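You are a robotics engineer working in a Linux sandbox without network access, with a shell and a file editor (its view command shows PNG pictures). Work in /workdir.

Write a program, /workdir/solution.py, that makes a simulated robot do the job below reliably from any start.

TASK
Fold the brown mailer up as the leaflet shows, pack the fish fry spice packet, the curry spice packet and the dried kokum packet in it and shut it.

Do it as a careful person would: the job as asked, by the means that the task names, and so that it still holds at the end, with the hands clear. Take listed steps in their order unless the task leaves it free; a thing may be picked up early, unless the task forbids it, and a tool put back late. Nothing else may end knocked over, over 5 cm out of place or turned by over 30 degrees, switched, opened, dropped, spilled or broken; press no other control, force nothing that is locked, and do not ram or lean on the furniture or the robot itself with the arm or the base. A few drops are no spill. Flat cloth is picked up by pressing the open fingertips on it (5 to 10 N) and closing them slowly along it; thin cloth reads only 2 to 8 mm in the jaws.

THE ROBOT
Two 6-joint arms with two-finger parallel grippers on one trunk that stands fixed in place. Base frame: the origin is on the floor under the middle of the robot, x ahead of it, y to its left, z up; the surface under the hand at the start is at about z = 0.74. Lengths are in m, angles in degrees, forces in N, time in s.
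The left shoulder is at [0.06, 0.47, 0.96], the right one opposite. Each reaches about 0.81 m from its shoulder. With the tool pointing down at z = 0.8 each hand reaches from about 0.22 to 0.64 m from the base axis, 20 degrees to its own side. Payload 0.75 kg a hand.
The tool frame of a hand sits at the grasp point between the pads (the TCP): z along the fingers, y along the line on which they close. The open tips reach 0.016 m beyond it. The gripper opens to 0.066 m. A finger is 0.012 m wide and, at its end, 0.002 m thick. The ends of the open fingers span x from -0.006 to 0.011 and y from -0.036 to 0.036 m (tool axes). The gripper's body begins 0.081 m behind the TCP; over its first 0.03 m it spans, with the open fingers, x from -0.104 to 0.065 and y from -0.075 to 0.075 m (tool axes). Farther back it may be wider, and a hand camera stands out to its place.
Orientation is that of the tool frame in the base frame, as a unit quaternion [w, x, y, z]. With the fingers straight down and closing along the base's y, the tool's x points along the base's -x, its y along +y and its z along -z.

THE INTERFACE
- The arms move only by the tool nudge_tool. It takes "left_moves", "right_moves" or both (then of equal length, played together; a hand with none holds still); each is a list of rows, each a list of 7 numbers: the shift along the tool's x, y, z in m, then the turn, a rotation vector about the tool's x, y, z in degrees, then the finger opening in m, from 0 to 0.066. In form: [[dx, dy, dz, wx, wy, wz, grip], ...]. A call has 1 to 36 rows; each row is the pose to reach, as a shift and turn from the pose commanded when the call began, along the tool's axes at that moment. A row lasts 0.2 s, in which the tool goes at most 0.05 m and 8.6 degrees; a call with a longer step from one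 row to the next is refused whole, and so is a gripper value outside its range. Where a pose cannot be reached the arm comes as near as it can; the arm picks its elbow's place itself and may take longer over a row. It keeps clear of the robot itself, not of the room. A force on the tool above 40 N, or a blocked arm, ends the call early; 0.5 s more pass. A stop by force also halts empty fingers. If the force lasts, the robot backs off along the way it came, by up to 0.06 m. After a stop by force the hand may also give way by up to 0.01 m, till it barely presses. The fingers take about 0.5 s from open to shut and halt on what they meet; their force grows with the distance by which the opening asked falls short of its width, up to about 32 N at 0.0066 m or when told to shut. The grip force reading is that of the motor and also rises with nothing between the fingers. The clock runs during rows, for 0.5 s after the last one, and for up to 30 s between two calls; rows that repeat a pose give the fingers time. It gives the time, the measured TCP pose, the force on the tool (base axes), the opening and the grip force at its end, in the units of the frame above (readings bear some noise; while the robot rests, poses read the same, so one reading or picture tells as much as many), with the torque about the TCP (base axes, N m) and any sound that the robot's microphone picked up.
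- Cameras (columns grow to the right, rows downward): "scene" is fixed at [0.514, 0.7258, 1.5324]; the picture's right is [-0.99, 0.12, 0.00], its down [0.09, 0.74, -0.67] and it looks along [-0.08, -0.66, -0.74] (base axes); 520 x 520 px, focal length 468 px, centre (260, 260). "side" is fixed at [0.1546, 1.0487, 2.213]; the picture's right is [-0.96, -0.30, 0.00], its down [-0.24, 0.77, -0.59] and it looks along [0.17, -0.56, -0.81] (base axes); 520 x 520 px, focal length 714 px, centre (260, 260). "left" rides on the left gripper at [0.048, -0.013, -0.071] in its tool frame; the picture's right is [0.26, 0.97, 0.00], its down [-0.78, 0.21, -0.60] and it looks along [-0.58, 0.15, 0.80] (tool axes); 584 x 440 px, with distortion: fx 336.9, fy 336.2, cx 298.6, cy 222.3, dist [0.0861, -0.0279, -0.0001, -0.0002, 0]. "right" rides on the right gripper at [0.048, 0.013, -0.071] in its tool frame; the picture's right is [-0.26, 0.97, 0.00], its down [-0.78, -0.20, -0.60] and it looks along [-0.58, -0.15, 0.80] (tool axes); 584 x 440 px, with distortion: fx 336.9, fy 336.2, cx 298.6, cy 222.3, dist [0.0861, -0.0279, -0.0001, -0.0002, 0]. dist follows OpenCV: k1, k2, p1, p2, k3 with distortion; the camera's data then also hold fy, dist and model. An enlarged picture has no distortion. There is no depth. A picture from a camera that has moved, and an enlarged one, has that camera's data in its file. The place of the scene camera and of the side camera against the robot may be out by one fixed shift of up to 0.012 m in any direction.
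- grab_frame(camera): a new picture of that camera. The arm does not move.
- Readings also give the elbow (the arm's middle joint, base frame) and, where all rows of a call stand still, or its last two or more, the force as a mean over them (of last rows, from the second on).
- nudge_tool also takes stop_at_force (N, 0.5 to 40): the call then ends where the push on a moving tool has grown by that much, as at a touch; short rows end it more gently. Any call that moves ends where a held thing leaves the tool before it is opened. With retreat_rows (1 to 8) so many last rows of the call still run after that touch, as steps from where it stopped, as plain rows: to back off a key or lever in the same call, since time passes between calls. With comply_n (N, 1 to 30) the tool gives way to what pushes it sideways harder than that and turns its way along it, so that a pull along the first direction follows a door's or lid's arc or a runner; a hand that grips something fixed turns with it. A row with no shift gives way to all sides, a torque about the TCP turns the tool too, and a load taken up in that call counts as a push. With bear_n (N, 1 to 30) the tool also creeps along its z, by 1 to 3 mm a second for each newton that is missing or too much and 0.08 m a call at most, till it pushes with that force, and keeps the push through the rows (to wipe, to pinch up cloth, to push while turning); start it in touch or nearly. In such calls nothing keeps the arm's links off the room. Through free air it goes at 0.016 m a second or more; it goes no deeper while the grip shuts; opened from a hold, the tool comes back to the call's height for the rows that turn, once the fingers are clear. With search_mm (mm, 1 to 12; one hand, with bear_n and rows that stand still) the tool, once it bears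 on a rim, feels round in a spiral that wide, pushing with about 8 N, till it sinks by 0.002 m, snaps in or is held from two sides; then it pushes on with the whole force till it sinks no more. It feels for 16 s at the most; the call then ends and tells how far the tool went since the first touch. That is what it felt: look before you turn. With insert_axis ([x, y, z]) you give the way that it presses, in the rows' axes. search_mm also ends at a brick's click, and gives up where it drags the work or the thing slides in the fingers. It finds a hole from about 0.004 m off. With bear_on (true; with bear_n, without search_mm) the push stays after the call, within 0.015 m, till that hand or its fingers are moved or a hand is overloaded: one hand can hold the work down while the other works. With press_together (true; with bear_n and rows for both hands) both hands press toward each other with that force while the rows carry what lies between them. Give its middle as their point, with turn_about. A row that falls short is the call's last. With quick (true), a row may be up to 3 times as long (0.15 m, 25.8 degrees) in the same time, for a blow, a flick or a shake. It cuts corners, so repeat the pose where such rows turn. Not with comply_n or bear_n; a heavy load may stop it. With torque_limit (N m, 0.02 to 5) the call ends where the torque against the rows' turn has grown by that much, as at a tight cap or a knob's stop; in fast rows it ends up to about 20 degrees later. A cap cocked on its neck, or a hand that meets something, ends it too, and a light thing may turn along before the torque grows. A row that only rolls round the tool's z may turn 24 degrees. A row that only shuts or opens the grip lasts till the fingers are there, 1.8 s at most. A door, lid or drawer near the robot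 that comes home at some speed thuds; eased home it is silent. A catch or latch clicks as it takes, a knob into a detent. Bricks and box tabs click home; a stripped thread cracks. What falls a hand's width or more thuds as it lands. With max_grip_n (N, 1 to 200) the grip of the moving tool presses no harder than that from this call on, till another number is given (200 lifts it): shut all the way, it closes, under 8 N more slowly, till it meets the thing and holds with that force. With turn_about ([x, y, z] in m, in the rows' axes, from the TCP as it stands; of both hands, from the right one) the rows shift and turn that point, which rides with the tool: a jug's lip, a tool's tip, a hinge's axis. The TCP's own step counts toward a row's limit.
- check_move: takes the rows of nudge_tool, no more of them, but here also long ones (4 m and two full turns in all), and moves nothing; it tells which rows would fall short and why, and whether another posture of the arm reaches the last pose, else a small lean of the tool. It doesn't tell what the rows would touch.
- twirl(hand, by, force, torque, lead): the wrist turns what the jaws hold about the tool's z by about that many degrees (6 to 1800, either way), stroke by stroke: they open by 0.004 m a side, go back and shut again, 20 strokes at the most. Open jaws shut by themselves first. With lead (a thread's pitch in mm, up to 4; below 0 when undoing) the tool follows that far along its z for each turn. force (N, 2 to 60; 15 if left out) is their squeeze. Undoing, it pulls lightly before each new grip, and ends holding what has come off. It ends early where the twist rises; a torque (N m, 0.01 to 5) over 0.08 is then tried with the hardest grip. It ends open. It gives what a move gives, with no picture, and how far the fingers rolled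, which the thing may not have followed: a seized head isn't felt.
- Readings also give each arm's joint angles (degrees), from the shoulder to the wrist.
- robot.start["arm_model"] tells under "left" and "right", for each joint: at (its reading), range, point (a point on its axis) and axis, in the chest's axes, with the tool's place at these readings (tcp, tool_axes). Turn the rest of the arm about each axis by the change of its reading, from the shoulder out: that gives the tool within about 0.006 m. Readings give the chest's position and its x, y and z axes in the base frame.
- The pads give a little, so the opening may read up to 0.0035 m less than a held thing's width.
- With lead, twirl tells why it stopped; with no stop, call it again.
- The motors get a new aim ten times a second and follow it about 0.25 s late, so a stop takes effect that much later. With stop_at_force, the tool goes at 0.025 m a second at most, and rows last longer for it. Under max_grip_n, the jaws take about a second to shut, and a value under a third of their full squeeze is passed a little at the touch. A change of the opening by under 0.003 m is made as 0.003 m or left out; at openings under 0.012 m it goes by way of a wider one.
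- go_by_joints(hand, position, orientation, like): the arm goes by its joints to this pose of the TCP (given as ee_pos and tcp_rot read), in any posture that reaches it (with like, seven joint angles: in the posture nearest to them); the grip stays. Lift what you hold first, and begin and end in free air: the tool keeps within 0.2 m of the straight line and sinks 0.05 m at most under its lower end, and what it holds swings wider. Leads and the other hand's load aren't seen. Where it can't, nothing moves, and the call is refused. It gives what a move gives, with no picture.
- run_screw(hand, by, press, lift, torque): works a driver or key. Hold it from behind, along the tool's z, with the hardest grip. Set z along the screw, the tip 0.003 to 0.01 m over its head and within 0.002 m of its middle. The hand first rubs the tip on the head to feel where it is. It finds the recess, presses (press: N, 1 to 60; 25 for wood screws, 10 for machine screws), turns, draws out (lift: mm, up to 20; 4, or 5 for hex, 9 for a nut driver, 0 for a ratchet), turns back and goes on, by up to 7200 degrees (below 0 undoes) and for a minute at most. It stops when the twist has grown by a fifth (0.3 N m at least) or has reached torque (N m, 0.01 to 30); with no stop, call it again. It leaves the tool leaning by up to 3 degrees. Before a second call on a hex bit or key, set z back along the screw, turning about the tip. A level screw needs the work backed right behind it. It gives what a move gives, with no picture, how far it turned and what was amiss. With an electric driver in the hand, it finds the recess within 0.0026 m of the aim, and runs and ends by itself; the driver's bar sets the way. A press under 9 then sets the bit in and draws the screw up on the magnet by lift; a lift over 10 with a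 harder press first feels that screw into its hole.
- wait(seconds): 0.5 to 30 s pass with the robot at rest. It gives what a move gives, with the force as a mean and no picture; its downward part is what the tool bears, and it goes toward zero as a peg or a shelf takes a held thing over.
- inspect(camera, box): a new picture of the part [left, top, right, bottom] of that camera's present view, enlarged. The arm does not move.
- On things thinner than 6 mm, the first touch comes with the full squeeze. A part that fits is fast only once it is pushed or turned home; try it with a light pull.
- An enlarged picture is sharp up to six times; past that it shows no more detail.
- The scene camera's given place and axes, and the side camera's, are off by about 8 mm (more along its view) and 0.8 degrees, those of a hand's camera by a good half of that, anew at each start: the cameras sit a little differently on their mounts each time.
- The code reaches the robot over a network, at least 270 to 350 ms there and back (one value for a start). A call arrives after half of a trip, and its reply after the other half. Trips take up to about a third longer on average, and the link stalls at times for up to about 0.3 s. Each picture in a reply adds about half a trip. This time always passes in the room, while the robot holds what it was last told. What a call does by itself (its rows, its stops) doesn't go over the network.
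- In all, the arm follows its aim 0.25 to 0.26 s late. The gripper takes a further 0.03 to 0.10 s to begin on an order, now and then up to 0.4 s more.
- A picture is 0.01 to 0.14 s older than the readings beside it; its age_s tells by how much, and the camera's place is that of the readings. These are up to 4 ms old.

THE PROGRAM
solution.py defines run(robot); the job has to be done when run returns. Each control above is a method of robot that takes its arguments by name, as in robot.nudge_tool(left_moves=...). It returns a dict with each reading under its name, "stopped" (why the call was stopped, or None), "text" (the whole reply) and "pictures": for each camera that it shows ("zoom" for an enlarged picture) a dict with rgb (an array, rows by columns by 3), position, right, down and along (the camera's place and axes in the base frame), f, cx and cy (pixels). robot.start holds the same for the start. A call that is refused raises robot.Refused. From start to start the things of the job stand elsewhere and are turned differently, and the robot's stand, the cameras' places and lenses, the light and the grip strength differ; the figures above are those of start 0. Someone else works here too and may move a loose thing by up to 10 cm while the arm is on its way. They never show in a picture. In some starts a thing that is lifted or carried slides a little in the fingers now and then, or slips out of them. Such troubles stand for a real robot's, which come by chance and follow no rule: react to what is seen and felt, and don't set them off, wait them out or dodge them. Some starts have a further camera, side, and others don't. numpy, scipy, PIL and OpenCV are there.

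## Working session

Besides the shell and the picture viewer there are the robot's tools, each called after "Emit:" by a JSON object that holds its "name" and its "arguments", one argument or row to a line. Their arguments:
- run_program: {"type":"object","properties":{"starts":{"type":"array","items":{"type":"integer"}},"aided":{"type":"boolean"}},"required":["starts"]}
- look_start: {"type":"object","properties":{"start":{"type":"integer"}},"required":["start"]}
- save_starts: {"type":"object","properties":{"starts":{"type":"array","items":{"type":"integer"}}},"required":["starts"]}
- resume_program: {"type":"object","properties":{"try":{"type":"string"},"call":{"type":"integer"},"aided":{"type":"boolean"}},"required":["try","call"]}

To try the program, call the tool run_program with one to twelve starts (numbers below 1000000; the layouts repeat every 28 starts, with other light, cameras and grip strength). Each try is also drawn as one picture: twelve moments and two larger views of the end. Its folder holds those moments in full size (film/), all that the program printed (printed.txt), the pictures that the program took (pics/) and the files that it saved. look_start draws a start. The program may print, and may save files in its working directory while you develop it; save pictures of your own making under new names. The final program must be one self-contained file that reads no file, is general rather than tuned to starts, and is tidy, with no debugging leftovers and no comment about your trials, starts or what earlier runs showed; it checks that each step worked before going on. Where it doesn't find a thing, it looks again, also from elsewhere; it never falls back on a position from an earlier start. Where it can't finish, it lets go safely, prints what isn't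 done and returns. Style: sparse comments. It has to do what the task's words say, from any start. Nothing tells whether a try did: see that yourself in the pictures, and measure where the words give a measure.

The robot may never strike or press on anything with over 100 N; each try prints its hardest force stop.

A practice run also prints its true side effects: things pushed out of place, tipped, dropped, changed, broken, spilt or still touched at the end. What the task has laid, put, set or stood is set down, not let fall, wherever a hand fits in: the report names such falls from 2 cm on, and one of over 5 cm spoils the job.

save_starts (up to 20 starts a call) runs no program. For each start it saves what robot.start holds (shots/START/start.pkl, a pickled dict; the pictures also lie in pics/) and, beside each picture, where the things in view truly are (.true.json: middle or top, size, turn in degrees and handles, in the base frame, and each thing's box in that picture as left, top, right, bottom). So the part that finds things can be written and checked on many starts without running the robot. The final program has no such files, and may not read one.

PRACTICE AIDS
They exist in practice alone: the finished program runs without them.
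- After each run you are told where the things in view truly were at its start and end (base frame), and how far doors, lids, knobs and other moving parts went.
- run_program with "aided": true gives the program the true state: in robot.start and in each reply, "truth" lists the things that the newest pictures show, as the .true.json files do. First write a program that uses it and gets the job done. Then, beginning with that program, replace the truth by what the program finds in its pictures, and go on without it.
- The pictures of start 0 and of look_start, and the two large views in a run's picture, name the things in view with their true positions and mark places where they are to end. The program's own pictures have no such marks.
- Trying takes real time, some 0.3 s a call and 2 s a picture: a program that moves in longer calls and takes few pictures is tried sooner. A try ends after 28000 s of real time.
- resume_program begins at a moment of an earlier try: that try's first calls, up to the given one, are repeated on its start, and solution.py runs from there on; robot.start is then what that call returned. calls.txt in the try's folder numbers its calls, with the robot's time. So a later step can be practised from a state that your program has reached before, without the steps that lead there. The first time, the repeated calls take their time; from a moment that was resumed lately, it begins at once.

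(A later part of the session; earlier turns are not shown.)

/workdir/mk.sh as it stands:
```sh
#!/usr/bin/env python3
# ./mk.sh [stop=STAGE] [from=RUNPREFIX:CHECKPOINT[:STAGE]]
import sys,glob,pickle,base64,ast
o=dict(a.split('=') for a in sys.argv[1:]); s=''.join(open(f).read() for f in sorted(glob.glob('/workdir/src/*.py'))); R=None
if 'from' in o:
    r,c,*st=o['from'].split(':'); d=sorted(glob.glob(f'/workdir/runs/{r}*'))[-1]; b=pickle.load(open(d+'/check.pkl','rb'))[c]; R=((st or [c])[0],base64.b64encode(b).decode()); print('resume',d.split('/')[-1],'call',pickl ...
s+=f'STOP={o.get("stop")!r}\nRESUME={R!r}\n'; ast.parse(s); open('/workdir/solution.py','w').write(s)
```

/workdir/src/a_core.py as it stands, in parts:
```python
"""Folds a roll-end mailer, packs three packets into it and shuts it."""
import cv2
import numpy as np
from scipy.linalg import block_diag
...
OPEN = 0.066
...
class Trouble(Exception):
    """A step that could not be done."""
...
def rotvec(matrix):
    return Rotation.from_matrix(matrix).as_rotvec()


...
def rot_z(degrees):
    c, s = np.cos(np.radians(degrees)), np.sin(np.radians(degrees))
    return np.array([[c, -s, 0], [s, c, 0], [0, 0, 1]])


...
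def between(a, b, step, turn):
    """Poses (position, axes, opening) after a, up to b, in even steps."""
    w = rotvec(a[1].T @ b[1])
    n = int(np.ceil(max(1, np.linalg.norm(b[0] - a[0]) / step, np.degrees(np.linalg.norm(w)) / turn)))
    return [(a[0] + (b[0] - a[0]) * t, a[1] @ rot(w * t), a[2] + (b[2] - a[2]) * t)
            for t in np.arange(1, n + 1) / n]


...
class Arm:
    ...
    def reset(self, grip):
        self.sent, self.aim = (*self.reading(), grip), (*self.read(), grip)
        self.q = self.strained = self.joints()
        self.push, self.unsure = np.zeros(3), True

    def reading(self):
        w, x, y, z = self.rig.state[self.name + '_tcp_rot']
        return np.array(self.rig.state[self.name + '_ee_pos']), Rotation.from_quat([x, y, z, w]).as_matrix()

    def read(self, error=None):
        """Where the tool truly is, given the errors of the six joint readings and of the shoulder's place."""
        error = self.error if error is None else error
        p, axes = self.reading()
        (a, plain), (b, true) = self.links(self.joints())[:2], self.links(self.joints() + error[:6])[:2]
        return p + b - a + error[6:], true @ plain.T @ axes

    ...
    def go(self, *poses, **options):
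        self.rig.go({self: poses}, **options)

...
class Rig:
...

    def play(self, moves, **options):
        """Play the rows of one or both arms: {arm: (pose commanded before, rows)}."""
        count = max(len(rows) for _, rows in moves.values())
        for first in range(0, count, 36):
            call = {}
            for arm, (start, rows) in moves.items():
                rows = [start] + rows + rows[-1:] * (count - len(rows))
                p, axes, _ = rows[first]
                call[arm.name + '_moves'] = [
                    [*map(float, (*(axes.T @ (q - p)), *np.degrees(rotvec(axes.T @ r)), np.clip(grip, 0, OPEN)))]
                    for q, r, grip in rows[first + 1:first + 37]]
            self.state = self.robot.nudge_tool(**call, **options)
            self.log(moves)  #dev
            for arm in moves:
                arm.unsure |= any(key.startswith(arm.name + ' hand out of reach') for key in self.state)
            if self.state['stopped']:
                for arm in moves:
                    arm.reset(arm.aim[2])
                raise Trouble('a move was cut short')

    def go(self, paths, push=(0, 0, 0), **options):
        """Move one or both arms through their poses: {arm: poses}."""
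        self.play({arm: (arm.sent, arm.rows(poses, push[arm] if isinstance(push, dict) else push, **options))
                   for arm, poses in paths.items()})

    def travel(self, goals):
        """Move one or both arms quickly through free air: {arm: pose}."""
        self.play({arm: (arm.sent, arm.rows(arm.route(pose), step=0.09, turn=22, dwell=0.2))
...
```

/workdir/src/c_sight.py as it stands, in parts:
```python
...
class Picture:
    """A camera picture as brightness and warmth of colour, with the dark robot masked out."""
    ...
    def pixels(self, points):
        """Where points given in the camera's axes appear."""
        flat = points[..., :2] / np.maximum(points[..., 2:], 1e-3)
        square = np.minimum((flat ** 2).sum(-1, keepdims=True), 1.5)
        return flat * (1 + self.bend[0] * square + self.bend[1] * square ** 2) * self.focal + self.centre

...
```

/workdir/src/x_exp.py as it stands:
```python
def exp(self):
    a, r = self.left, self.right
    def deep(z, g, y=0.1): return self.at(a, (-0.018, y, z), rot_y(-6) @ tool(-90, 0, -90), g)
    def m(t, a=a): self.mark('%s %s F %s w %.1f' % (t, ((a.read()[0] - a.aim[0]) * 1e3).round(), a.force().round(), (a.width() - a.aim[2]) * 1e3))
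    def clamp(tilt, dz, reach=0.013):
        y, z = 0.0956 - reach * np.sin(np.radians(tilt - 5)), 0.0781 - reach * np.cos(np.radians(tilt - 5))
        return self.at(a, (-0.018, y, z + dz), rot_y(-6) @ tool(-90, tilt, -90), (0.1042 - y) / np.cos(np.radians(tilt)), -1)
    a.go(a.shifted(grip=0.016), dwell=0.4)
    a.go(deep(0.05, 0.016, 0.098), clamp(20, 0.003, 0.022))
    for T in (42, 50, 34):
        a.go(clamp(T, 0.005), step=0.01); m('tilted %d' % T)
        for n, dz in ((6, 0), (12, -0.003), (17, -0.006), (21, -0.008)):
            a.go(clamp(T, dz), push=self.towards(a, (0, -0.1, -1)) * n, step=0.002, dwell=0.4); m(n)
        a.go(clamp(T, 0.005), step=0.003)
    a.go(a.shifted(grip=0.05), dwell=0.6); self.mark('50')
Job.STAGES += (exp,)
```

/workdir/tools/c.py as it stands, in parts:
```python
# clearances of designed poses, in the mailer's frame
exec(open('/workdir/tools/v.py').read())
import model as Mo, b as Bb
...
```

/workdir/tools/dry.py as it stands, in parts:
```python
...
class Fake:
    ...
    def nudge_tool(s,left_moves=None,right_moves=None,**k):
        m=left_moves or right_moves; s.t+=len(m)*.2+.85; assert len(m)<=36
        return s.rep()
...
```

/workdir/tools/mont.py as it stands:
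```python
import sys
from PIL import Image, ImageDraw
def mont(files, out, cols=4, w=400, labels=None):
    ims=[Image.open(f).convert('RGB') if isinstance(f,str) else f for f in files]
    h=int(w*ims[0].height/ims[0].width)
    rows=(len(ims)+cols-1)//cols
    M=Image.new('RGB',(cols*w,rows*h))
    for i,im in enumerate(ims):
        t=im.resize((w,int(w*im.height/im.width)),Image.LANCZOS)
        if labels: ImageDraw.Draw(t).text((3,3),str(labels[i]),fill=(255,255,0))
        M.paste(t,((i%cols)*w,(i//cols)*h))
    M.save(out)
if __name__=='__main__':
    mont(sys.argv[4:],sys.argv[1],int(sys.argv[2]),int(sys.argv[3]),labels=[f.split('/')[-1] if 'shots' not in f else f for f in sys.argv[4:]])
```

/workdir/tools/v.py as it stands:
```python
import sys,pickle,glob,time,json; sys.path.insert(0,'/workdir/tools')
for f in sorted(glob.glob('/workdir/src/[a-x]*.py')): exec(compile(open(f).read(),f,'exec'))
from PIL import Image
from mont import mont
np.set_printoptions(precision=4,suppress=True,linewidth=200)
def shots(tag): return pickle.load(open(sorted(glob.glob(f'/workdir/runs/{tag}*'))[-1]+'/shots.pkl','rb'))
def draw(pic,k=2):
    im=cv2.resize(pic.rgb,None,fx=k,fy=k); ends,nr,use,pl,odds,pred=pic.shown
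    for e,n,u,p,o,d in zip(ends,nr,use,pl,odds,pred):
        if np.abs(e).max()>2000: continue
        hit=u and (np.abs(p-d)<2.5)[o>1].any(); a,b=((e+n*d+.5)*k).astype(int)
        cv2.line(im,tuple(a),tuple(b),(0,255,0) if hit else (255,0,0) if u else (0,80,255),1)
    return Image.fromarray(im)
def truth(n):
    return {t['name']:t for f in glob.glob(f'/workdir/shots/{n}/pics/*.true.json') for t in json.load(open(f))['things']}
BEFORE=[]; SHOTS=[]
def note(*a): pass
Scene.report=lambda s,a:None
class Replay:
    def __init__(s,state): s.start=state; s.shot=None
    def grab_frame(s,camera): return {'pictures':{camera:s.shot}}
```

```bash
cd /workdir; ./nt | sed 's/lwing.*//' | cut -c1-170 | tail -n 22; ./lg | grep -v '^##' | grep -i -E 'sound|click|heard'; ./nt 032 | grep -E 'front held|farthest|pinched|ear round' | cut -c1-170
```

```text
== 046_start23
156 278s >> exp
159 tilted 42 [-1. 4. -1.] F [-3. 2. -.] w -.7 | 399 238 0 -10/0 back=80 front=90 lbe=89 lfe=91 lin=104 lout=89 ltop=34 
160 6 [1. 2. 1.] F [2. 3. 10.] w -.3 | 399 238 -1 -10/0 back=80 front=90 lbe=90 lfe=91 lin=102 lout=90 ltop=50 
161 12 [. 2. -1.] F [1. 2. 13.] w 1.6 | 399 238 -1 -10/0 back=80 front=90 lbe=89 lfe=90 lin=96 lout=89 ltop=71 
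162 17 [-. 2. -1.] F [-1. 2. 20.] w 2.9 | 399 238 -1 -10/0 back=80 front=90 lbe=89 lfe=90 lin=91 lout=89 ltop=75 
163 21 [. 2. -.] F [2. 2. 26.] w 3.2 | 399 238 -1 -10/0 back=80 front=90 lbe=89 lfe=90 lin=90 lout=89 ltop=77 
FAILED Trouble('a move was cut short') [('exp', 992), ('go', 182), ('go', 242), ('play', 238)]
91 pinched 1.9 | 390 244 -1 -6/0 back=81 lfe=50 rbe=-18 rwing=-10
92 farthest | 396 245 3 -8/2 back=81 front=34 lbe=-18 lfe=46 rbe=-18 rout=2 rwing=-10
105 front held | 398 243 -1 -9/0 back=79 front=140 lbe=-18 lfe=-12 lid=-32 rbe=-18 rfe=-16 rwing=-10
119 ear round | 394 242 0 -8/0 back=76 front=90 lbe=127 lid=-32 rfe=-4
120 ear pinched | 395 241 -1 -8/0 back=87 front=90 lbe=172 lwing=-10 rbe=-18 rfe=-4
125 ear round | 395 241 0 -9/0 back=82 front=90 lbe=95 lfe=129 rbe=-18 rfe=-4
126 ear pinched | 398 239 0 -10/0 back=81 front=90 lbe=95 lfe=172 rbe=-18 rfe=-4
```

```bash
cd /workdir; ./lg | grep -v '^##' | tail -n 4 | cut -c1-260; python3 - <<'EOF'
import pickle,glob
C=pickle.load(open(sorted(glob.glob('/workdir/runs/046*'))[-1]+'/log.pkl','rb'))
c=C[-1]; print({k:v for k,v in c.items() if k not in('truth','call') and not k.startswith(('right','chest'))})
c=C[-2]; print({k:v for k,v in c.items() if k not in('truth','call') and not k.startswith(('right','chest'))})
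EOF
```

```text
161 287s l [403 346 808] [0 2 -1] F [1 2 13] w23.7 | 399 238 -1 -10/0 back=80 front=90 lbe=89 lfe=90 lin=96 lout=89 ltop=71 lwing=-3 rbe=-18 rfe=-3
162 289s l [403 346 806] [0 2 -1] F [-1 2 20] w25.0 | 399 238 -1 -10/0 back=80 front=90 lbe=89 lfe=90 lin=91 lout=89 ltop=75 lwing=-3 rbe=-18 rfe=-3
163 290s l [403 346 804] [0 2 0] F [2 2 26] w25.3 | 399 238 -1 -10/0 back=80 front=90 lbe=89 lfe=90 lin=90 lout=89 ltop=77 lwing=-3 rbe=-18 rfe=-3
164 293s l [404 348 817] [1 3 -1] F [-1 2 1] w21.8 stopped in row 5 (left hand): the held thing left the tool; the commanded pose is now the measured one stopped in row 5 (left hand): the held thing left the tool; the commanded pose is now the measured one | 3
{'stopped': 'stopped in row 5 (left hand): the held thing left the tool; the commanded pose is now the measured one', 'clock': 292.8, 'left_ee_pos': [0.4051, 0.3489, 0.8152], 'left_tcp_rot': [0.037, 0.115, 0.927, -0.355], 'left_contact_force': [-0.8, 1.8, 0.9], 'left_wrist_torque': [-0.01, 0.1, -0.07], 'left_width': 0.0218, 'left_grasp_force': 1.9, 'left_joint angles': [-2.0, 23.9, 0.0, 121.2, 55.6, 53.8, -58.1], 'left_elbow': [0.236, 0.4762, 1.21], "left joints allow a turn about the tool's z of": [110.0, -230.0], 'stopped in row 5 (left hand)': 'the held thing left the tool; the commanded pose is now the measured one'}
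{'stopped': None, 'clock': 290.4, 'left_ee_pos': [0.4042, 0.3473, 0.8027], 'left_tcp_rot': [0.038, 0.112, 0.929, -0.351], 'left_contact_force': [1.9, 2.2, 26.0], 'left_mean force': [0.02, 2.59, 25.57], 'left_wrist_torque': [-0.06, 0.37, -0.11], 'left_width': 0.0253, 'left_grasp_force': 9.7, 'left_joint angles': [-1.5, 25.5, 0.0, 121.7, 57.0, 51.9, -59.6], 'left_elbow': [0.243, 0.475, 1.205], "left joints allow a turn about the tool's z of": [110.0, -230.0]}
```

```bash
cd /workdir; python3 - <<'EOF'
p='src/a_core.py'; s=open(p).read()
a=s.index('    def play(self, moves'); b=s.index('    def go(self, paths')
s=s[:a]+'''    def play(self, moves, **options):
        """Play the rows of one or both arms: {arm: (pose commanded before, rows)}."""
        count = max(len(rows) for _, rows in moves.values())
        left = {arm: [start] + rows + rows[-1:] * (count - len(rows)) for arm, (start, rows) in moves.items()}
        while count > 0:
            call = {arm.name + '_moves': [
                [*map(float, (*(axes.T @ (q - p)), *np.degrees(rotvec(axes.T @ r)), np.clip(grip, 0, OPEN)))]
                for q, r, grip in rows[:36]] for arm, ((p, axes, _), *rows) in left.items()}
            self.state = self.robot.nudge_tool(**call, **options)
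            self.log(moves)  #dev
            for arm in moves:
                arm.unsure |= any(key.startswith(arm.name + ' hand out of reach') for key in self.state)
            stop = self.state['stopped']
            if not stop:
                left = {arm: rows[36:] for arm, rows in left.items()}
            elif 'left the tool' in stop:
                row = int(re.search(r'row (\\d+)', stop)[1])
                left = {arm: [(*arm.reading(), rows[row][2])] + rows[max(1, row - 1):] for arm, rows in left.items()}
                for rows in left.values():
                    rows[1:2] = [between(rows[0], rows[1], 1, 180)[0]]
            else:
                for arm in moves:
                    arm.reset(arm.aim[2])
                raise Trouble('a move was cut short')
            count = min(map(len, left.values())) - 1

'''+s[b:]
s=s.replace('''                for rows in left.values():
                    rows[1:2] = [between(rows[0], rows[1], 1, 180)[0]]
''','')
s=s.replace('import cv2\n','import re\n\nimport cv2\n',1)
open(p,'w').write(s)
p='src/x_exp.py'; s=open(p).read()
s=s.replace('for T in (42, 50, 34):','for T in (42, 34, 27):').replace('((6, 0), (12, -0.003), (17, -0.006), (21, -0.008))','((10, -0.003), (19, -0.007))')
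s=s.replace("m('tilted %d' % T)","m('tilted %d' % T); m('right', r)")
open(p,'w').write(s)
EOF
./mk.sh from=032:end:exp
```

```text
resume 032_start23 call 156
```

Emit:
{"name": "resume_program", "arguments": {
  "try": "032_start23",
  "call": 156,
  "aided": true
}}

```text
start 23: the program ran to its end; ended at 307 s after 16 calls; force stops 0; side effects: spice mailer front is still touched; spice mailer left side is still touched; spice mailer left inner is still touched; picture: runs/047_start23/film.png
truly, at the start (base frame, m): brown mailer middle [0.397, 0.313, 0.741], turned -111.0 degrees; fish fry spice packet middle [0.327, -0.259, 0.752], turned 6.0 degrees; brown mailer inside top [0.4, 0.312, 0.743], turned -111.0 degrees; curry spice packet middle [0.322, -0.164, 0.752], turned -1.0 degrees; dried kokum packet middle [0.317, -0.069, 0.752], turned 5.0 degrees; narrow parcel tray middle [0.322, -0.164, 0.745], turned 3.0 degrees; brown mailer right front ear middle [0.272, 0.23, 0.741], turned to -0.0 degrees (shut 90.0, open 0.0); brown mailer right outer wall middle [0.347, 0.183, 0.741], turned to -0.0 degrees (shut 90.0, open 0.0); brown mailer right inner wall middle [0.319, 0.109, 0.741], turned to 0.0 degrees (shut 90.0, open 0.0); brown mailer front wall middle [0.315, 0.345, 0.741], turned to -0.0 degrees (shut 90.0, open 0.0); brown mailer right wall top middle [0.332, 0.145, 0.741], turned to 0.0 degrees (shut 90.0, open 0.0); brown mailer right back ear middle [0.434, 0.168, 0.741], turned to 0.0 degrees (shut 90.0, open 0.0); brown mailer back wall middle [0.479, 0.282, 0.741], turned to -0.0 degrees (shut 90.0, open 0.0); brown mailer left front ear middle [0.359, 0.459, 0.741], turned to -0.0 degrees (shut 90.0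, open 0.0); brown mailer right lid wing middle [0.516, 0.141, 0.741], turned to 0.0 degrees (shut 90.0, open 0.0); brown mailer left outer wall middle [0.446, 0.444, 0.741], turned to -0.0 degrees (shut 90.0, open 0.0)
truly, at the end (base frame, m): brown mailer middle [0.401, 0.242, 0.747], turned -100.0 degrees; fish fry spice packet middle [0.323, -0.267, 0.752], turned 5.0 degrees; curry spice packet middle [0.32, -0.172, 0.752], turned -2.0 degrees; dried kokum packet middle [0.317, -0.077, 0.752], turned 4.0 degrees; brown mailer left wall top middle [0.422, 0.358, 0.827], turned to 33.3 degrees (shut 90.0, open 0.0); brown mailer left inner wall middle [0.416, 0.322, 0.824], turned to 79.3 degrees (shut 90.0, open 0.0); brown mailer left outer wall middle [0.42, 0.351, 0.788], turned to 74.5 degrees (shut 90.0, open 0.0); brown mailer left front ear middle [0.389, 0.343, 0.788], turned to 90.7 degrees (shut 90.0, open 0.0); brown mailer front wall middle [0.35, 0.249, 0.784], turned to 89.3 degrees (shut 90.0, open 0.0); brown mailer left back ear middle [0.454, 0.334, 0.791], turned to 86.2 degrees (shut 90.0, open 0.0); brown mailer right front ear middle [0.328, 0.128, 0.776], turned to -3.4 degrees (shut 90.0, open 0.0); brown mailer left lid wing middle [0.521, 0.336, 0.858], turned to -2.7 degrees (shut 90.0, open 0.0); brown mailer right outer wall middle [0.378, 0.104, 0.742], turned to 2.9 degrees (shut 90.0, open 0.0); brown mailer back wall middle [0.459, 0.23, 0.783], turned to 78.4 degrees (shut 90.0, open 0.0); brown mailer right back ear middle [0.445, 0.109, 0.773], turned to -17.9 degrees (shut 90.0, open 0.0); brown mailer right wall top middle [0.371, 0.065, 0.742], turned to 0.6 degrees (shut 90.0, open 0.0)
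truly, parts that move: brown mailer right front ear turns from 90 (shut) to 0 (open) degrees: -0 at the start, -3.4 to -0 on the way, -3.4 at the end; brown mailer right outer wall turns from 90 (shut) to 0 (open) degrees: -0 at the start, -0 to 2.9 on the way, 2.9 at the end; brown mailer right inner wall turns from 90 (shut) to 0 (open) degrees: 0 at the start, 0 to 0 on the way, 0 at the end; brown mailer front wall turns from 90 (shut) to 0 (open) degrees: -0 at the start, -0 to 91.1 on the way, 89.3 at the end; brown mailer right wall top turns from 90 (shut) to 0 (open) degrees: 0 at the start, 0 to 0.6 on the way, 0.6 at the end; brown mailer right back ear turns from 90 (shut) to 0 (open) degrees: 0 at the start, -17.9 to 0 on the way, -17.9 at the end; brown mailer back wall turns from 90 (shut) to 0 (open) degrees: -0 at the start, -0 to 80.9 on the way, 78.4 at the end; brown mailer left front ear turns from 90 (shut) to 0 (open) degrees: -0 at the start, -0 to 90.9 on the way, 90.7 at the end
```

```bash
cd /workdir; ./nt | sed 's/lwing.*//' | cut -c1-170 | tail -n 22; ./lg | grep -v '^##' | grep -i -E 'sound|click|heard|stopped' | cut -c1-200
```

```text
== 047_start23
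156 278s >> exp
159 tilted 42 [-1. 4. -1.] F [-3. 2. -.] w -.7 | 399 238 0 -10/0 back=80 front=90 lbe=89 lfe=91 lin=104 lout=89 ltop=34 
159 right [1. -1. 1.] F [-1. -. 12.] w 2.6 | 399 238 0 -10/0 back=80 front=90 lbe=89 lfe=91 lin=104 lout=89 ltop=34 
160 10 [1. 3. 2.] F [-2. 5. 20.] w -1.0 | 399 238 -1 -10/0 back=80 front=90 lbe=89 lfe=91 lin=107 lout=89 ltop=59 
161 19 [1. 2. 5.] F [-7. 6. 37.] w -1.0 | 399 238 -1 -10/0 back=80 front=89 lbe=89 lfe=91 lin=102 lout=89 ltop=65 
164 tilted 34 [3. 1. 5.] F [3. 1. -2.] w .2 | 400 238 0 -10/0 back=79 front=90 lbe=90 lfe=91 lin=90 lout=90 ltop=38 
164 right [3. -1. 1.] F [2. 2. 1.] w 2.6 | 400 238 0 -10/0 back=79 front=90 lbe=90 lfe=91 lin=90 lout=90 ltop=38 
165 10 [2. 1. 2.] F [1. 1. 9.] w .9 | 401 238 -1 -10/0 back=79 front=90 lbe=90 lfe=91 lin=105 lout=90 ltop=55 
166 19 [1. . 2.] F [1. 2. 18.] w 2.2 | 401 238 -1 -10/0 back=79 front=90 lbe=90 lfe=91 lin=103 lout=90 ltop=63 
168 tilted 27 [2. 2. 2.] F [3. 1. -5.] w 1.5 | 403 241 5 -10/3 back=79 front=91 lbe=90 lfe=91 lin=121 lout=90 ltop=39 
168 right [5. -1. 3.] F [1. 1. 1.] w 2.6 | 403 241 5 -10/3 back=79 front=91 lbe=90 lfe=91 lin=121 lout=90 ltop=39 
169 10 [-. 2. .] F [1. 2. 3.] w .9 | 400 238 0 -9/1 back=79 front=89 lbe=90 lfe=91 lin=119 lout=90 ltop=43 
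170 19 [-1. 1. 1.] F [2. 1. 14.] w 1.9 | 400 238 0 -9/0 back=79 front=90 lbe=90 lfe=91 lin=106 lout=90 ltop=61 
172 50 | 401 242 5 -10/3 back=78 front=89 lbe=86 lfe=91 lin=79 lout=74 ltop=33 
172 307s >> end
163 291s l [403 347 820] [1 3 0] F [-2 0 0] w17.3 stopped in row 2 (left hand): the held thing left the tool; the commanded pose is now the measured one stopped in row 2 (left hand): the held thing le
```

```bash
cd /workdir; cat tools/sv.py; python3 - <<'EOF'
import pickle,glob
S=pickle.load(open(sorted(glob.glob('/workdir/runs/035*'))[-1]+'/shots.pkl','rb'))
for i,s in enumerate(S): print(i,s['cam'],s['box'],s['n'],s['pic']['rgb'].shape)
EOF
python3 tools/sv.py 035 3 520
```

```text
import pickle,sys,glob; sys.path.insert(0,'/workdir/tools')
from mont import mont
from PIL import Image
d=sorted(glob.glob('/workdir/runs/*'))[-1] if sys.argv[1]=='l' else glob.glob('/workdir/runs/%03d_*'%int(sys.argv[1]))[0]
S=pickle.load(open(d+'/shots.pkl','rb'))
cols=int(sys.argv[2]); w=int(sys.argv[3])
if len(sys.argv)>4: S=eval(sys.argv[4])
ims=[]
for s in S:
    im=Image.fromarray(s['pic']['rgb']); k=min(584/im.width,500/im.height); im=im.resize((int(im.width*k),int(im.height*k))); B=Image.new('RGB',(584,500)); B.paste(im); ims.append(B)
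mont(ims,'/workdir/view/m1.png',cols,w,[f"{s.get('n','')} {s['cam']}" for s in S])
0 left None 157 (440, 584, 3)
1 left [217, 98, 354, 235] 158 (443, 584, 3)
2 left None 161 (440, 584, 3)
3 left [235, 82, 351, 199] 162 (443, 584, 3)
4 left None 165 (440, 584, 3)
5 left [223, 92, 346, 215] 166 (443, 584, 3)
6 right None 167 (440, 584, 3)
7 right [189, 124, 287, 222] 168 (443, 584, 3)
8 right None 169 (440, 584, 3)
9 right [163, 139, 329, 305] 170 (443, 584, 3)
10 right None 172 (440, 584, 3)
11 right [189, 124, 287, 222] 173 (443, 584, 3)
```

View /workdir/view/m1.png

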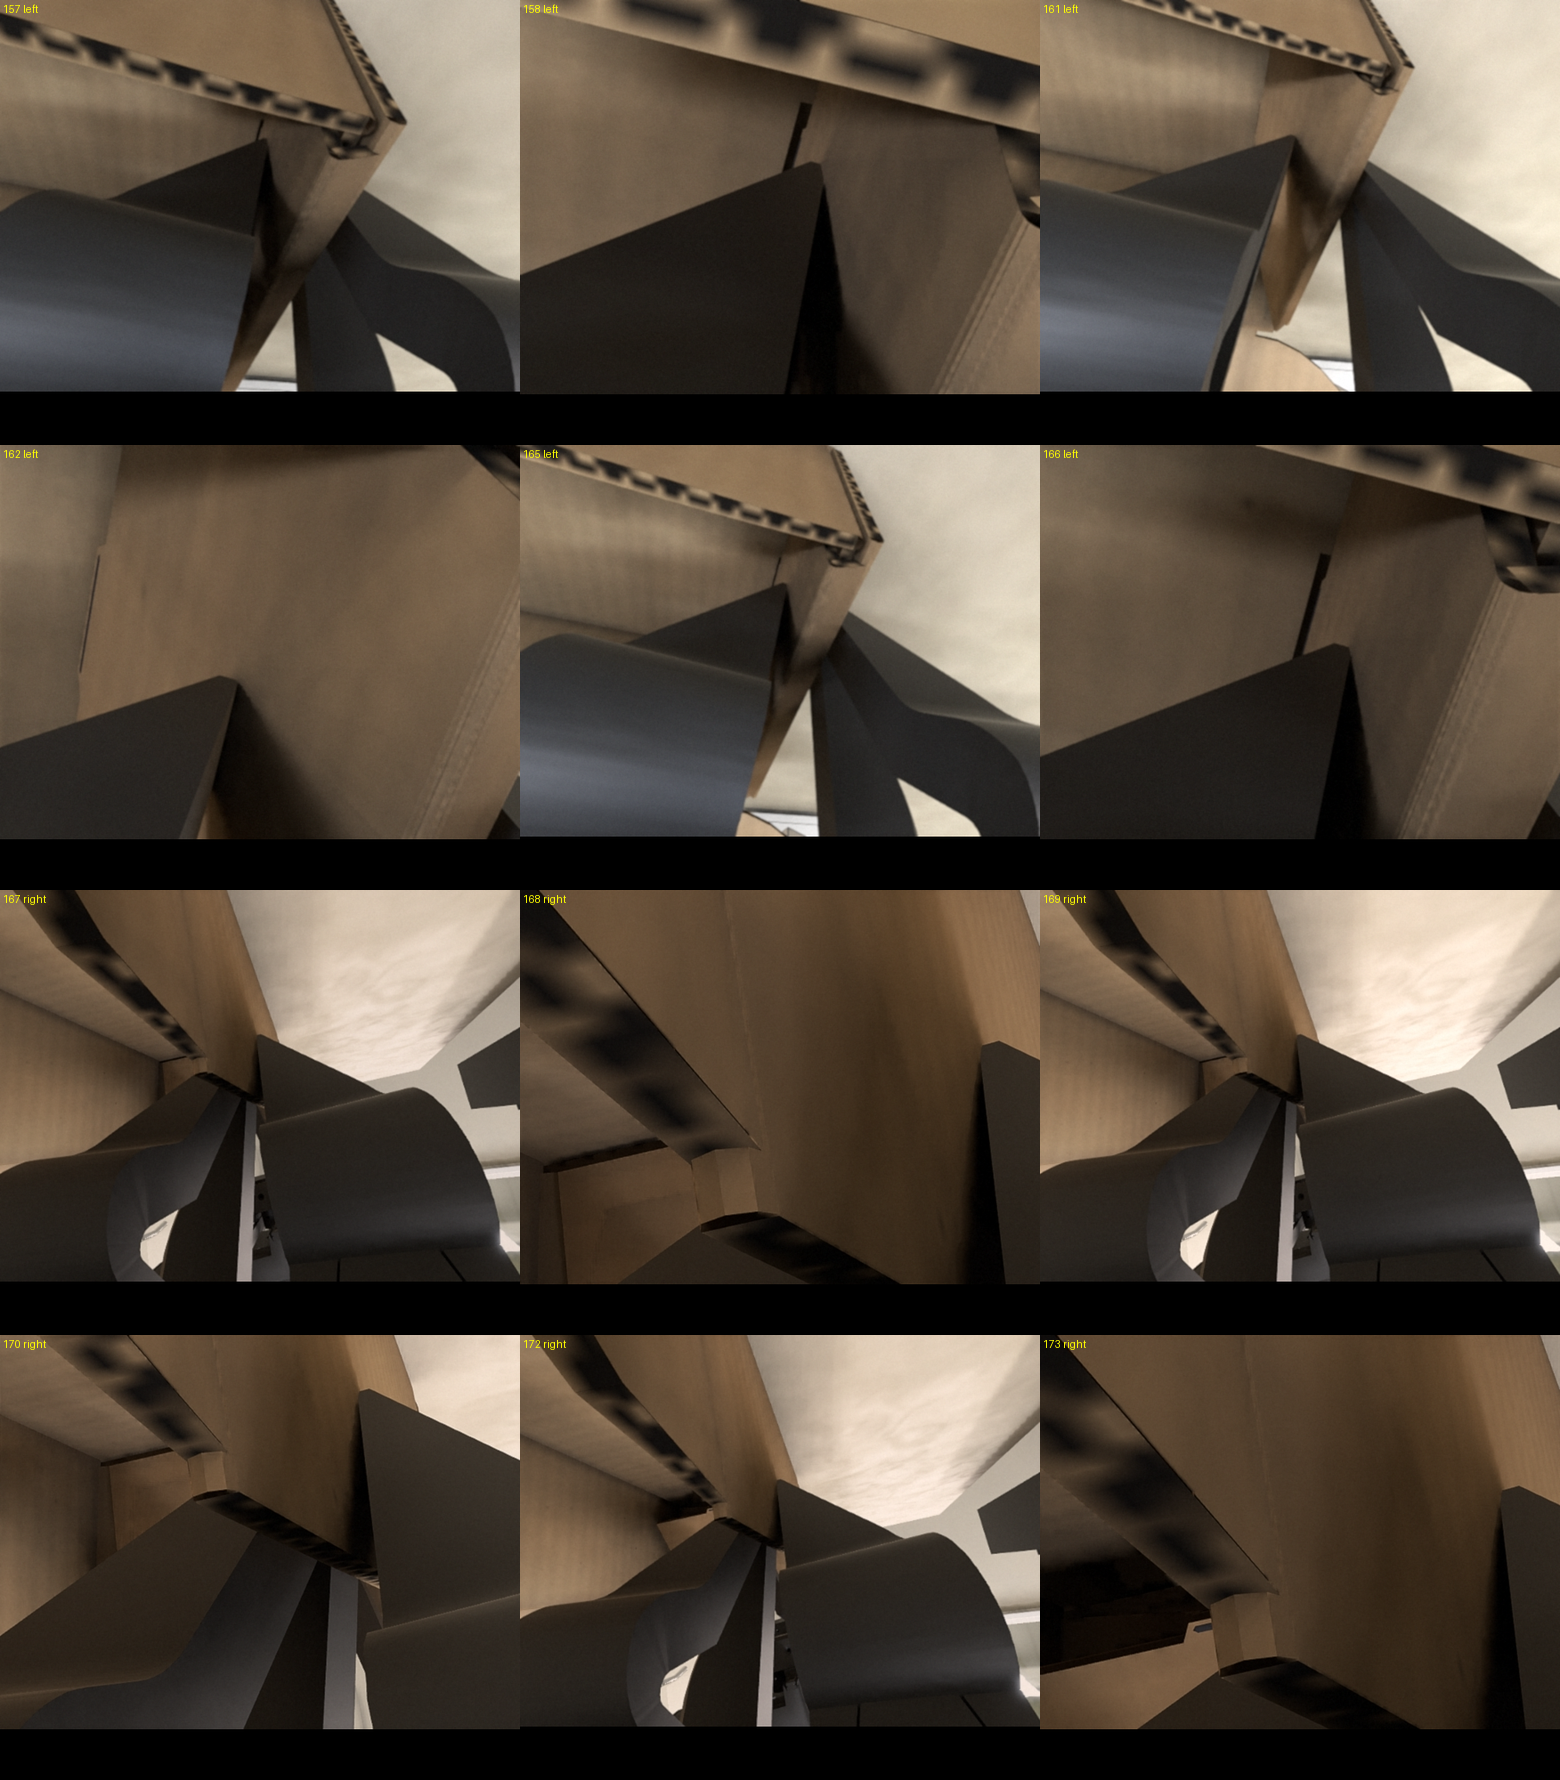

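```bash
cd /workdir; cat > /tmp/t.py <<'EOF'
exec(open('/workdir/tools/v.py').read())
d=sorted(glob.glob('/workdir/runs/044*'))[-1]
S=pickle.load(open(d+'/shots.pkl','rb')); s=S[0]; P=Picture(s['pic']); T=s['T']
for n in ('brown mailer','lout','ltop','lin'): print(n,{k:v for k,v in T[n].items() if k not in('box',)})
m=T['brown mailer']; o=np.array([*m['centre'][:2],.743]); R=rot_z(m['yaw']+90)
X,Y=np.meshgrid(np.arange(-.07,.07,.0002),np.arange(.08,.28,.0002),indexing='ij')
G=o+np.stack([X,Y,0*X],-1)@R.T
px=P.pixels((G-P.place)@P.axes).astype(np.float32)
im=cv2.remap(P.rgb,px[...,0],px[...,1],cv2.INTER_CUBIC).copy()
for y in range(80,280,10): cv2.line(im,((y-80)*5,0),((y-80)*5,20),(255,0,0)); cv2.putText(im,str(y),((y-80)*5,35),0,.35,(0,0,255))
cv2.imwrite('/workdir/view/m1.png',im[...,::-1])
EOF
python3 /tmp/t.py
```

```text
brown mailer {'name': 'brown mailer', 'centre': [0.33, 0.252, 0.741], 'size': [0.206, 0.103, 0.003], 'yaw': -89.0, 'tilt': 0, 'foot_top_z': [0.74, 0.743]}Traceback (most recent call last):
  File "/tmp/t.py", line 4, in <module>
    for n in ('brown mailer','lout','ltop','lin'): print(n,{k:v for k,v in T[n].items() if k not in('box',)})
                                                                           ~^^^
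KeyError: 'lout'
```

View /workdir/view/m1.png

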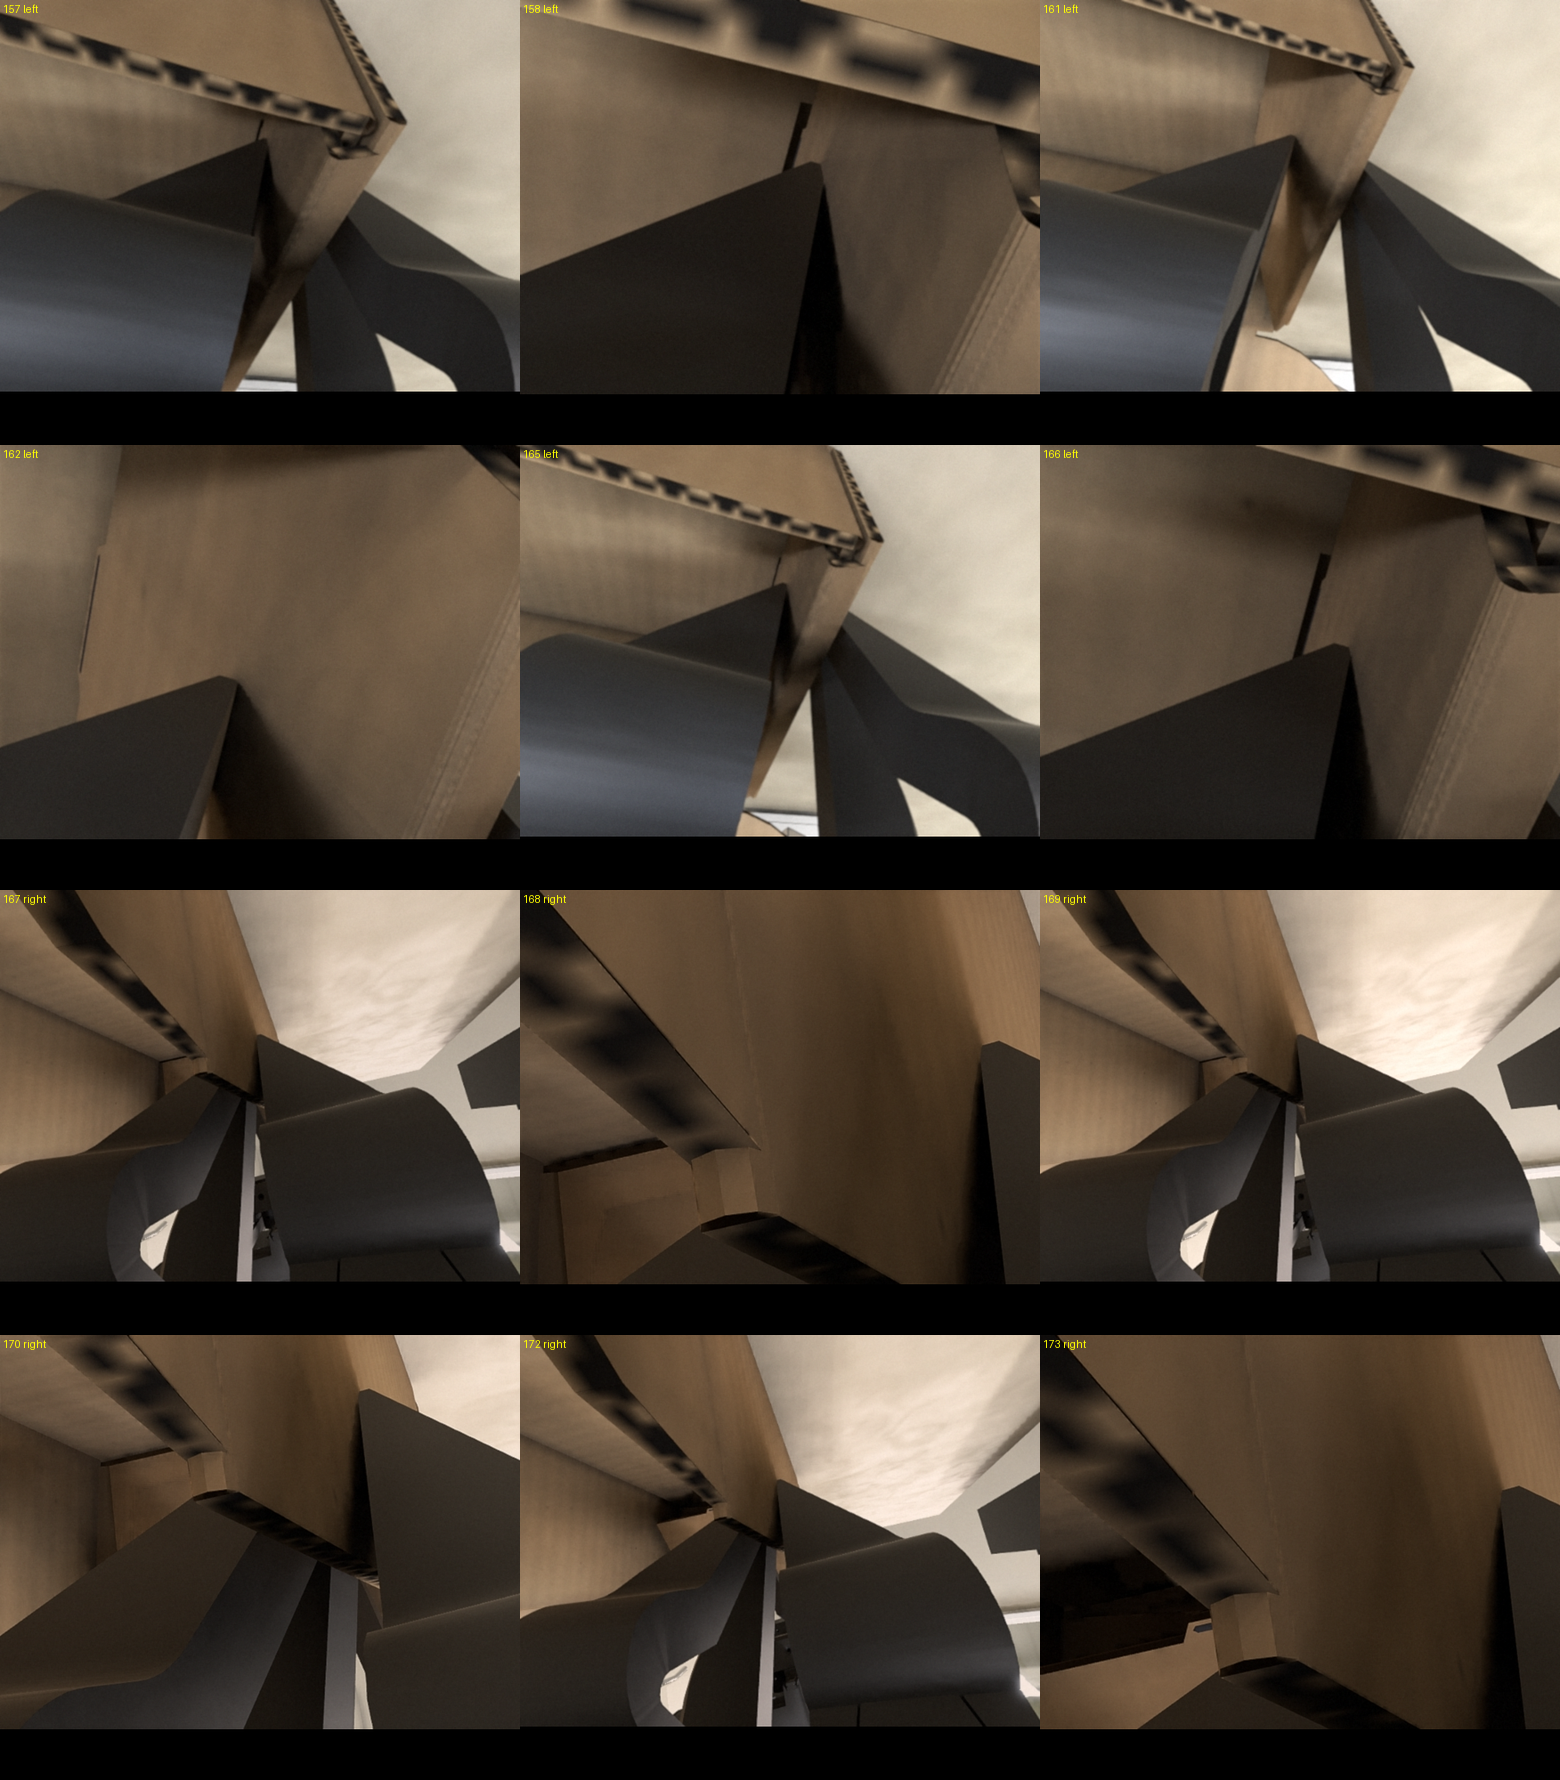

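```bash
cd /workdir; sed -i '/^for n in/d' /tmp/t.py; rm view/m1.png; python3 /tmp/t.py; python3 - <<'EOF'
import json,glob
f=sorted(glob.glob('/workdir/shots/0/pics/*scene*.true.json')+glob.glob('/workdir/shots/0/*scene*.true.json'))[0]
J=json.load(open(f)); J=J if isinstance(J,list) else list(J.values())[0]
for t in J:
    if 'left' in t['name'] and ('wall' in t['name'] or 'back' in t['name']) or 'back wall' in t['name']: print({k:v for k,v in t.items() if k not in('box',)})
EOF
```

```text
Traceback (most recent call last):
  File "<stdin>", line 4, in <module>
TypeError: 'float' object is not iterable
```

View /workdir/view/m1.png

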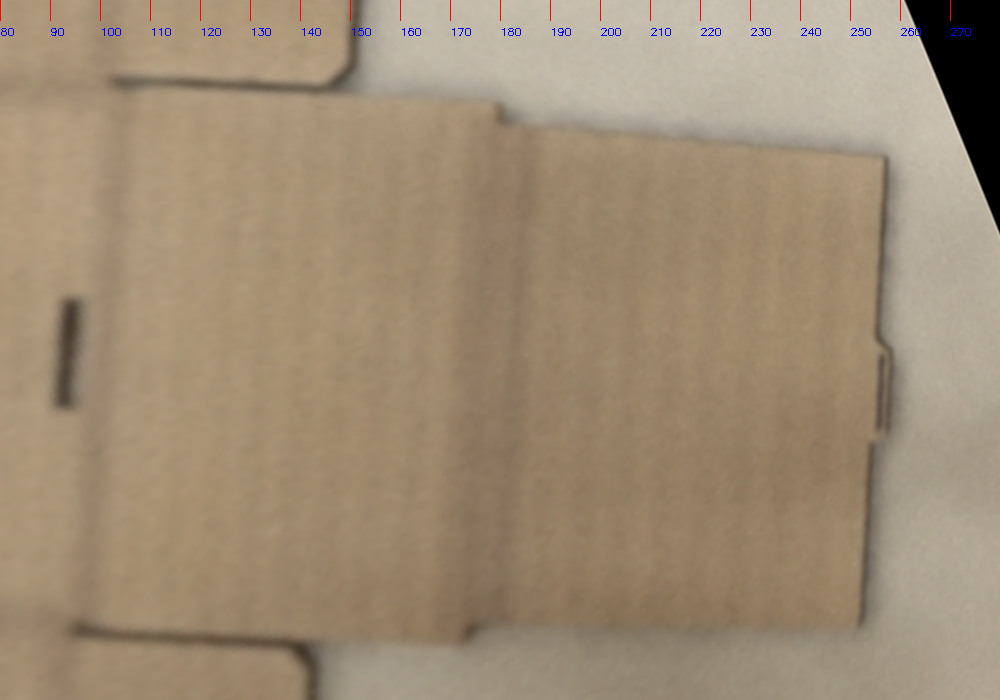

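```bash
cd /workdir; ./lg 1 026 | grep -v '^## .*look' | sed -n '/>> set_back/,$p' | cut -c1-200 | head -24; ./lg 1 032 | sed -n '/>> raise_front/,/>> hold_front/p' | cut -c1-200
```

```text
## 59 102s >> set_back
60 104s r [351 183 850] [-4 0 4] F [-3 -7 2] w0.0 | 393 246 0 -7/0 back=37
61 105s r [353 185 771] [-3 2 3] F [-2 -6 2] w0.0 | 393 246 0 -7/0 back=37
LEAN right 1.0 26.0 [.36 .19 .75]
62 106s r [353 181 762] [-2 -1 2] F [0 2 27] w0.0 | 393 246 -1 -7/0 back=37
64 109s l [561 408 877] [-1 1 2] F [-4 -1 1] w39.7 | 392 246 -1 -7/0 back=37 lwing=20
65 111s l [556 362 836] [0 0 1] F [4 1 -3] w39.7 | 392 246 -1 -7/0 back=37 lwing=20
66 113s l [556 362 836] [0 0 1] F [2 1 0] w1.9 | 393 246 -1 -7/0 back=37 lwing=22
## 66 pinched | 393 246 -1 -7/0 back=37 lwing=22
67 121s l [403 381 845] [2 2 10] F [-2 4 18] w2.2 | 391 247 -1 -6/0 back=148 lbe=-33 lid=-59 lwing=-12 rbe=-33 rwing=-22
68 125s l [402 381 843] [2 2 9] F [-2 3 17] w2.2 | 391 247 -1 -6/0 back=150 lbe=-38 lid=-60 lwing=-12 rbe=-38 rwing=-23
## 68 farthest | 391 247 -1 -6/0 back=150 lbe=-38 lid=-60 lwing=-12 rbe=-38 rwing=-23
69 128s l [510 372 857] [-2 3 0] F [-4 -2 1] w1.9 | 391 247 -1 -6/0 back=82 lbe=-18 lid=-33 lwing=-5 rbe=-18
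70 129s l [512 371 858] [0 2 1] F [-1 0 1] w40.0 | 391 247 -1 -6/0 back=81 lbe=-18 lid=-32 lwing=-3 rbe=-18
71 130s l [521 441 888] [1 2 0] F [-3 -1 2] w40.0 | 391 247 -1 -6/0 back=81 lbe=-18 lid=-32 lwing=-3 rbe=-18 rwing=-10
72 132s r [351 181 801] [-1 -1 -1] F [2 4 -2] w0.0 | 390 246 -1 -6/0 back=81 lbe=-18 lid=-32 lwing=-3 rbe=-18 rwing=-10
73 134s l [342 435 929] [-1 2 -2] F [3 1 -1] w65.9 | 390 246 -1 -6/0 back=81 lid=-32 lwing=-3 rbe=-18 rwing=-10
## 75 134s >> raise_front
76 138s r [397 109 848] [3 -2 1] F [3 5 -2] w0.0 | 390 246 -1 -6/0 back=81 lid=-32 lwing=-3 rbe=-18 rwing=-10
77 139s r [397 110 772] [3 -1 4] F [-1 -3 2] w0.0 | 390 246 -1 -6/0 back=81 lid=-32 lwing=-3 rbe=-18 rwing=-10
78 140s r [395 107 762] [1 -4 2] F [2 2 26] w0.0 | 390 245 0 -6/0 back=81 lid=-32 lwing=-3 rbe=-18 rwing=-10
79 142s l [273 339 878] [1 2 0] F [2 -1 0] w65.9 | 390 245 0 -6/0 back=81 lid=-32 rbe=-18 rwing=-10
81 146s l [282 212 830] [-2 -1 1] F [-1 2 1] w65.9 | 390 245 0 -6/0 back=81 lid=-32 rbe=-18 rwing=-10
82 148s l [284 212 768] [-1 -1 0] F [-1 0 2] w65.9 | 390 245 0 -6/0 back=81 lid=-32 rbe=-18 rwing=-10
## 97 173s >> raise_front
LEAN right 1.5 -32.0 [.4 .17 .75]
98 175s r [400 165 772] [2 0 2] F [0 0 -3] w0.0 | 391 243 -1 -5/0 back=80 front=14 lfe=30 lid=-32 rbe=-18 rwing=-10
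99 176s r [410 138 769] [4 -3 2] F [5 5 -3] w0.0 | 391 243 -1 -5/0 back=80 front=14 lfe=30 lid=-32 rbe=-18 rwing=-10
100 178s r [407 135 762] [1 -5 2] F [0 0 18] w0.0 | 391 243 0 -5/0 back=80 front=14 lfe=30 lid=-32 rbe=-18 rwing=-10
## 101 look l 122 2 1 .2 front=15(14) back=81(80) lid=-33(-32) tuck=-5? lfe=30(30) lbe=-19 lwing=-9? rbe=-20(-18) rwing=-10(-10)
102 182s l [296 230 828] [1 0 3] F [-2 2 0] w65.6 | 391 243 0 -5/0 back=80 front=14 lfe=30 lid=-32 rbe=-18 rwing=-10
103 184s l [293 230 767] [-1 0 2] F [0 0 2] w65.6 | 391 243 0 -5/0 back=80 front=14 lfe=30 lid=-32 rbe=-18 rwing=-10
LEAN left .0 170.0 [.39 .22 .79]
LEAN left .0 170.0 [.4 .22 .78]
104 192s l [391 218 800] [-3 -3 3] F [-8 4 10] w30.1 | 398 243 -1 -8/0 back=79 front=140 lbe=-18 lfe=-12 lid=-32 rbe=-18 rfe=-15 rwing=-10
105 194s l [391 218 800] [-2 -3 3] F [-8 4 8] w30.1 | 398 243 -1 -9/0 back=79 front=140 lbe=-18 lfe=-12 lid=-32 rbe=-18 rfe=-16 rwing=-10
## 105 front held | 398 243 -1 -9/0 back=79 front=140 lbe=-18 lfe=-12 lid=-32 rbe=-18 rfe=-16 rwing=-10
LEAN left .0 170.0 [.4 .22 .78]
LEAN left .0 170.0 [.39 .22 .79]
106 198s l [330 227 884] [1 0 0] F [0 0 -2] w65.6 | 398 243 0 -9/0 back=79 front=82 lid=-32 lwing=-3 rbe=-18 rfe=-4 rwing=-10
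107 199s r [409 134 767] [0 0 3] F [-1 1 -3] w0.0 | 396 241 -1 -8/0 back=79 front=82 lid=-32 lwing=-3 rbe=-18 rfe=-4 rwing=-10
108 201s r [402 44 823] [1 -1 0] F [3 4 -2] w0.0 | 396 241 -1 -8/0 back=79 front=82 lid=-32 lwing=-3 rbe=-18 rfe=-4 rwing=-10
109 205s l [322 421 924] [-1 1 0] F [3 0 0] w65.6 | 396 241 -1 -8/0 back=79 lid=-32 rbe=-18 rfe=-4 rwing=-10
## 110 look l 118/111/124/128 4 -0 .7 front=80 back=79(79) lid=-32(-32) lfe=-3(-1) lbe=-20 lwing=-9? rfe=-4(-4) rbe=-17(-18) rwing=-9(-10)
## 111 205s >> hold_front
```

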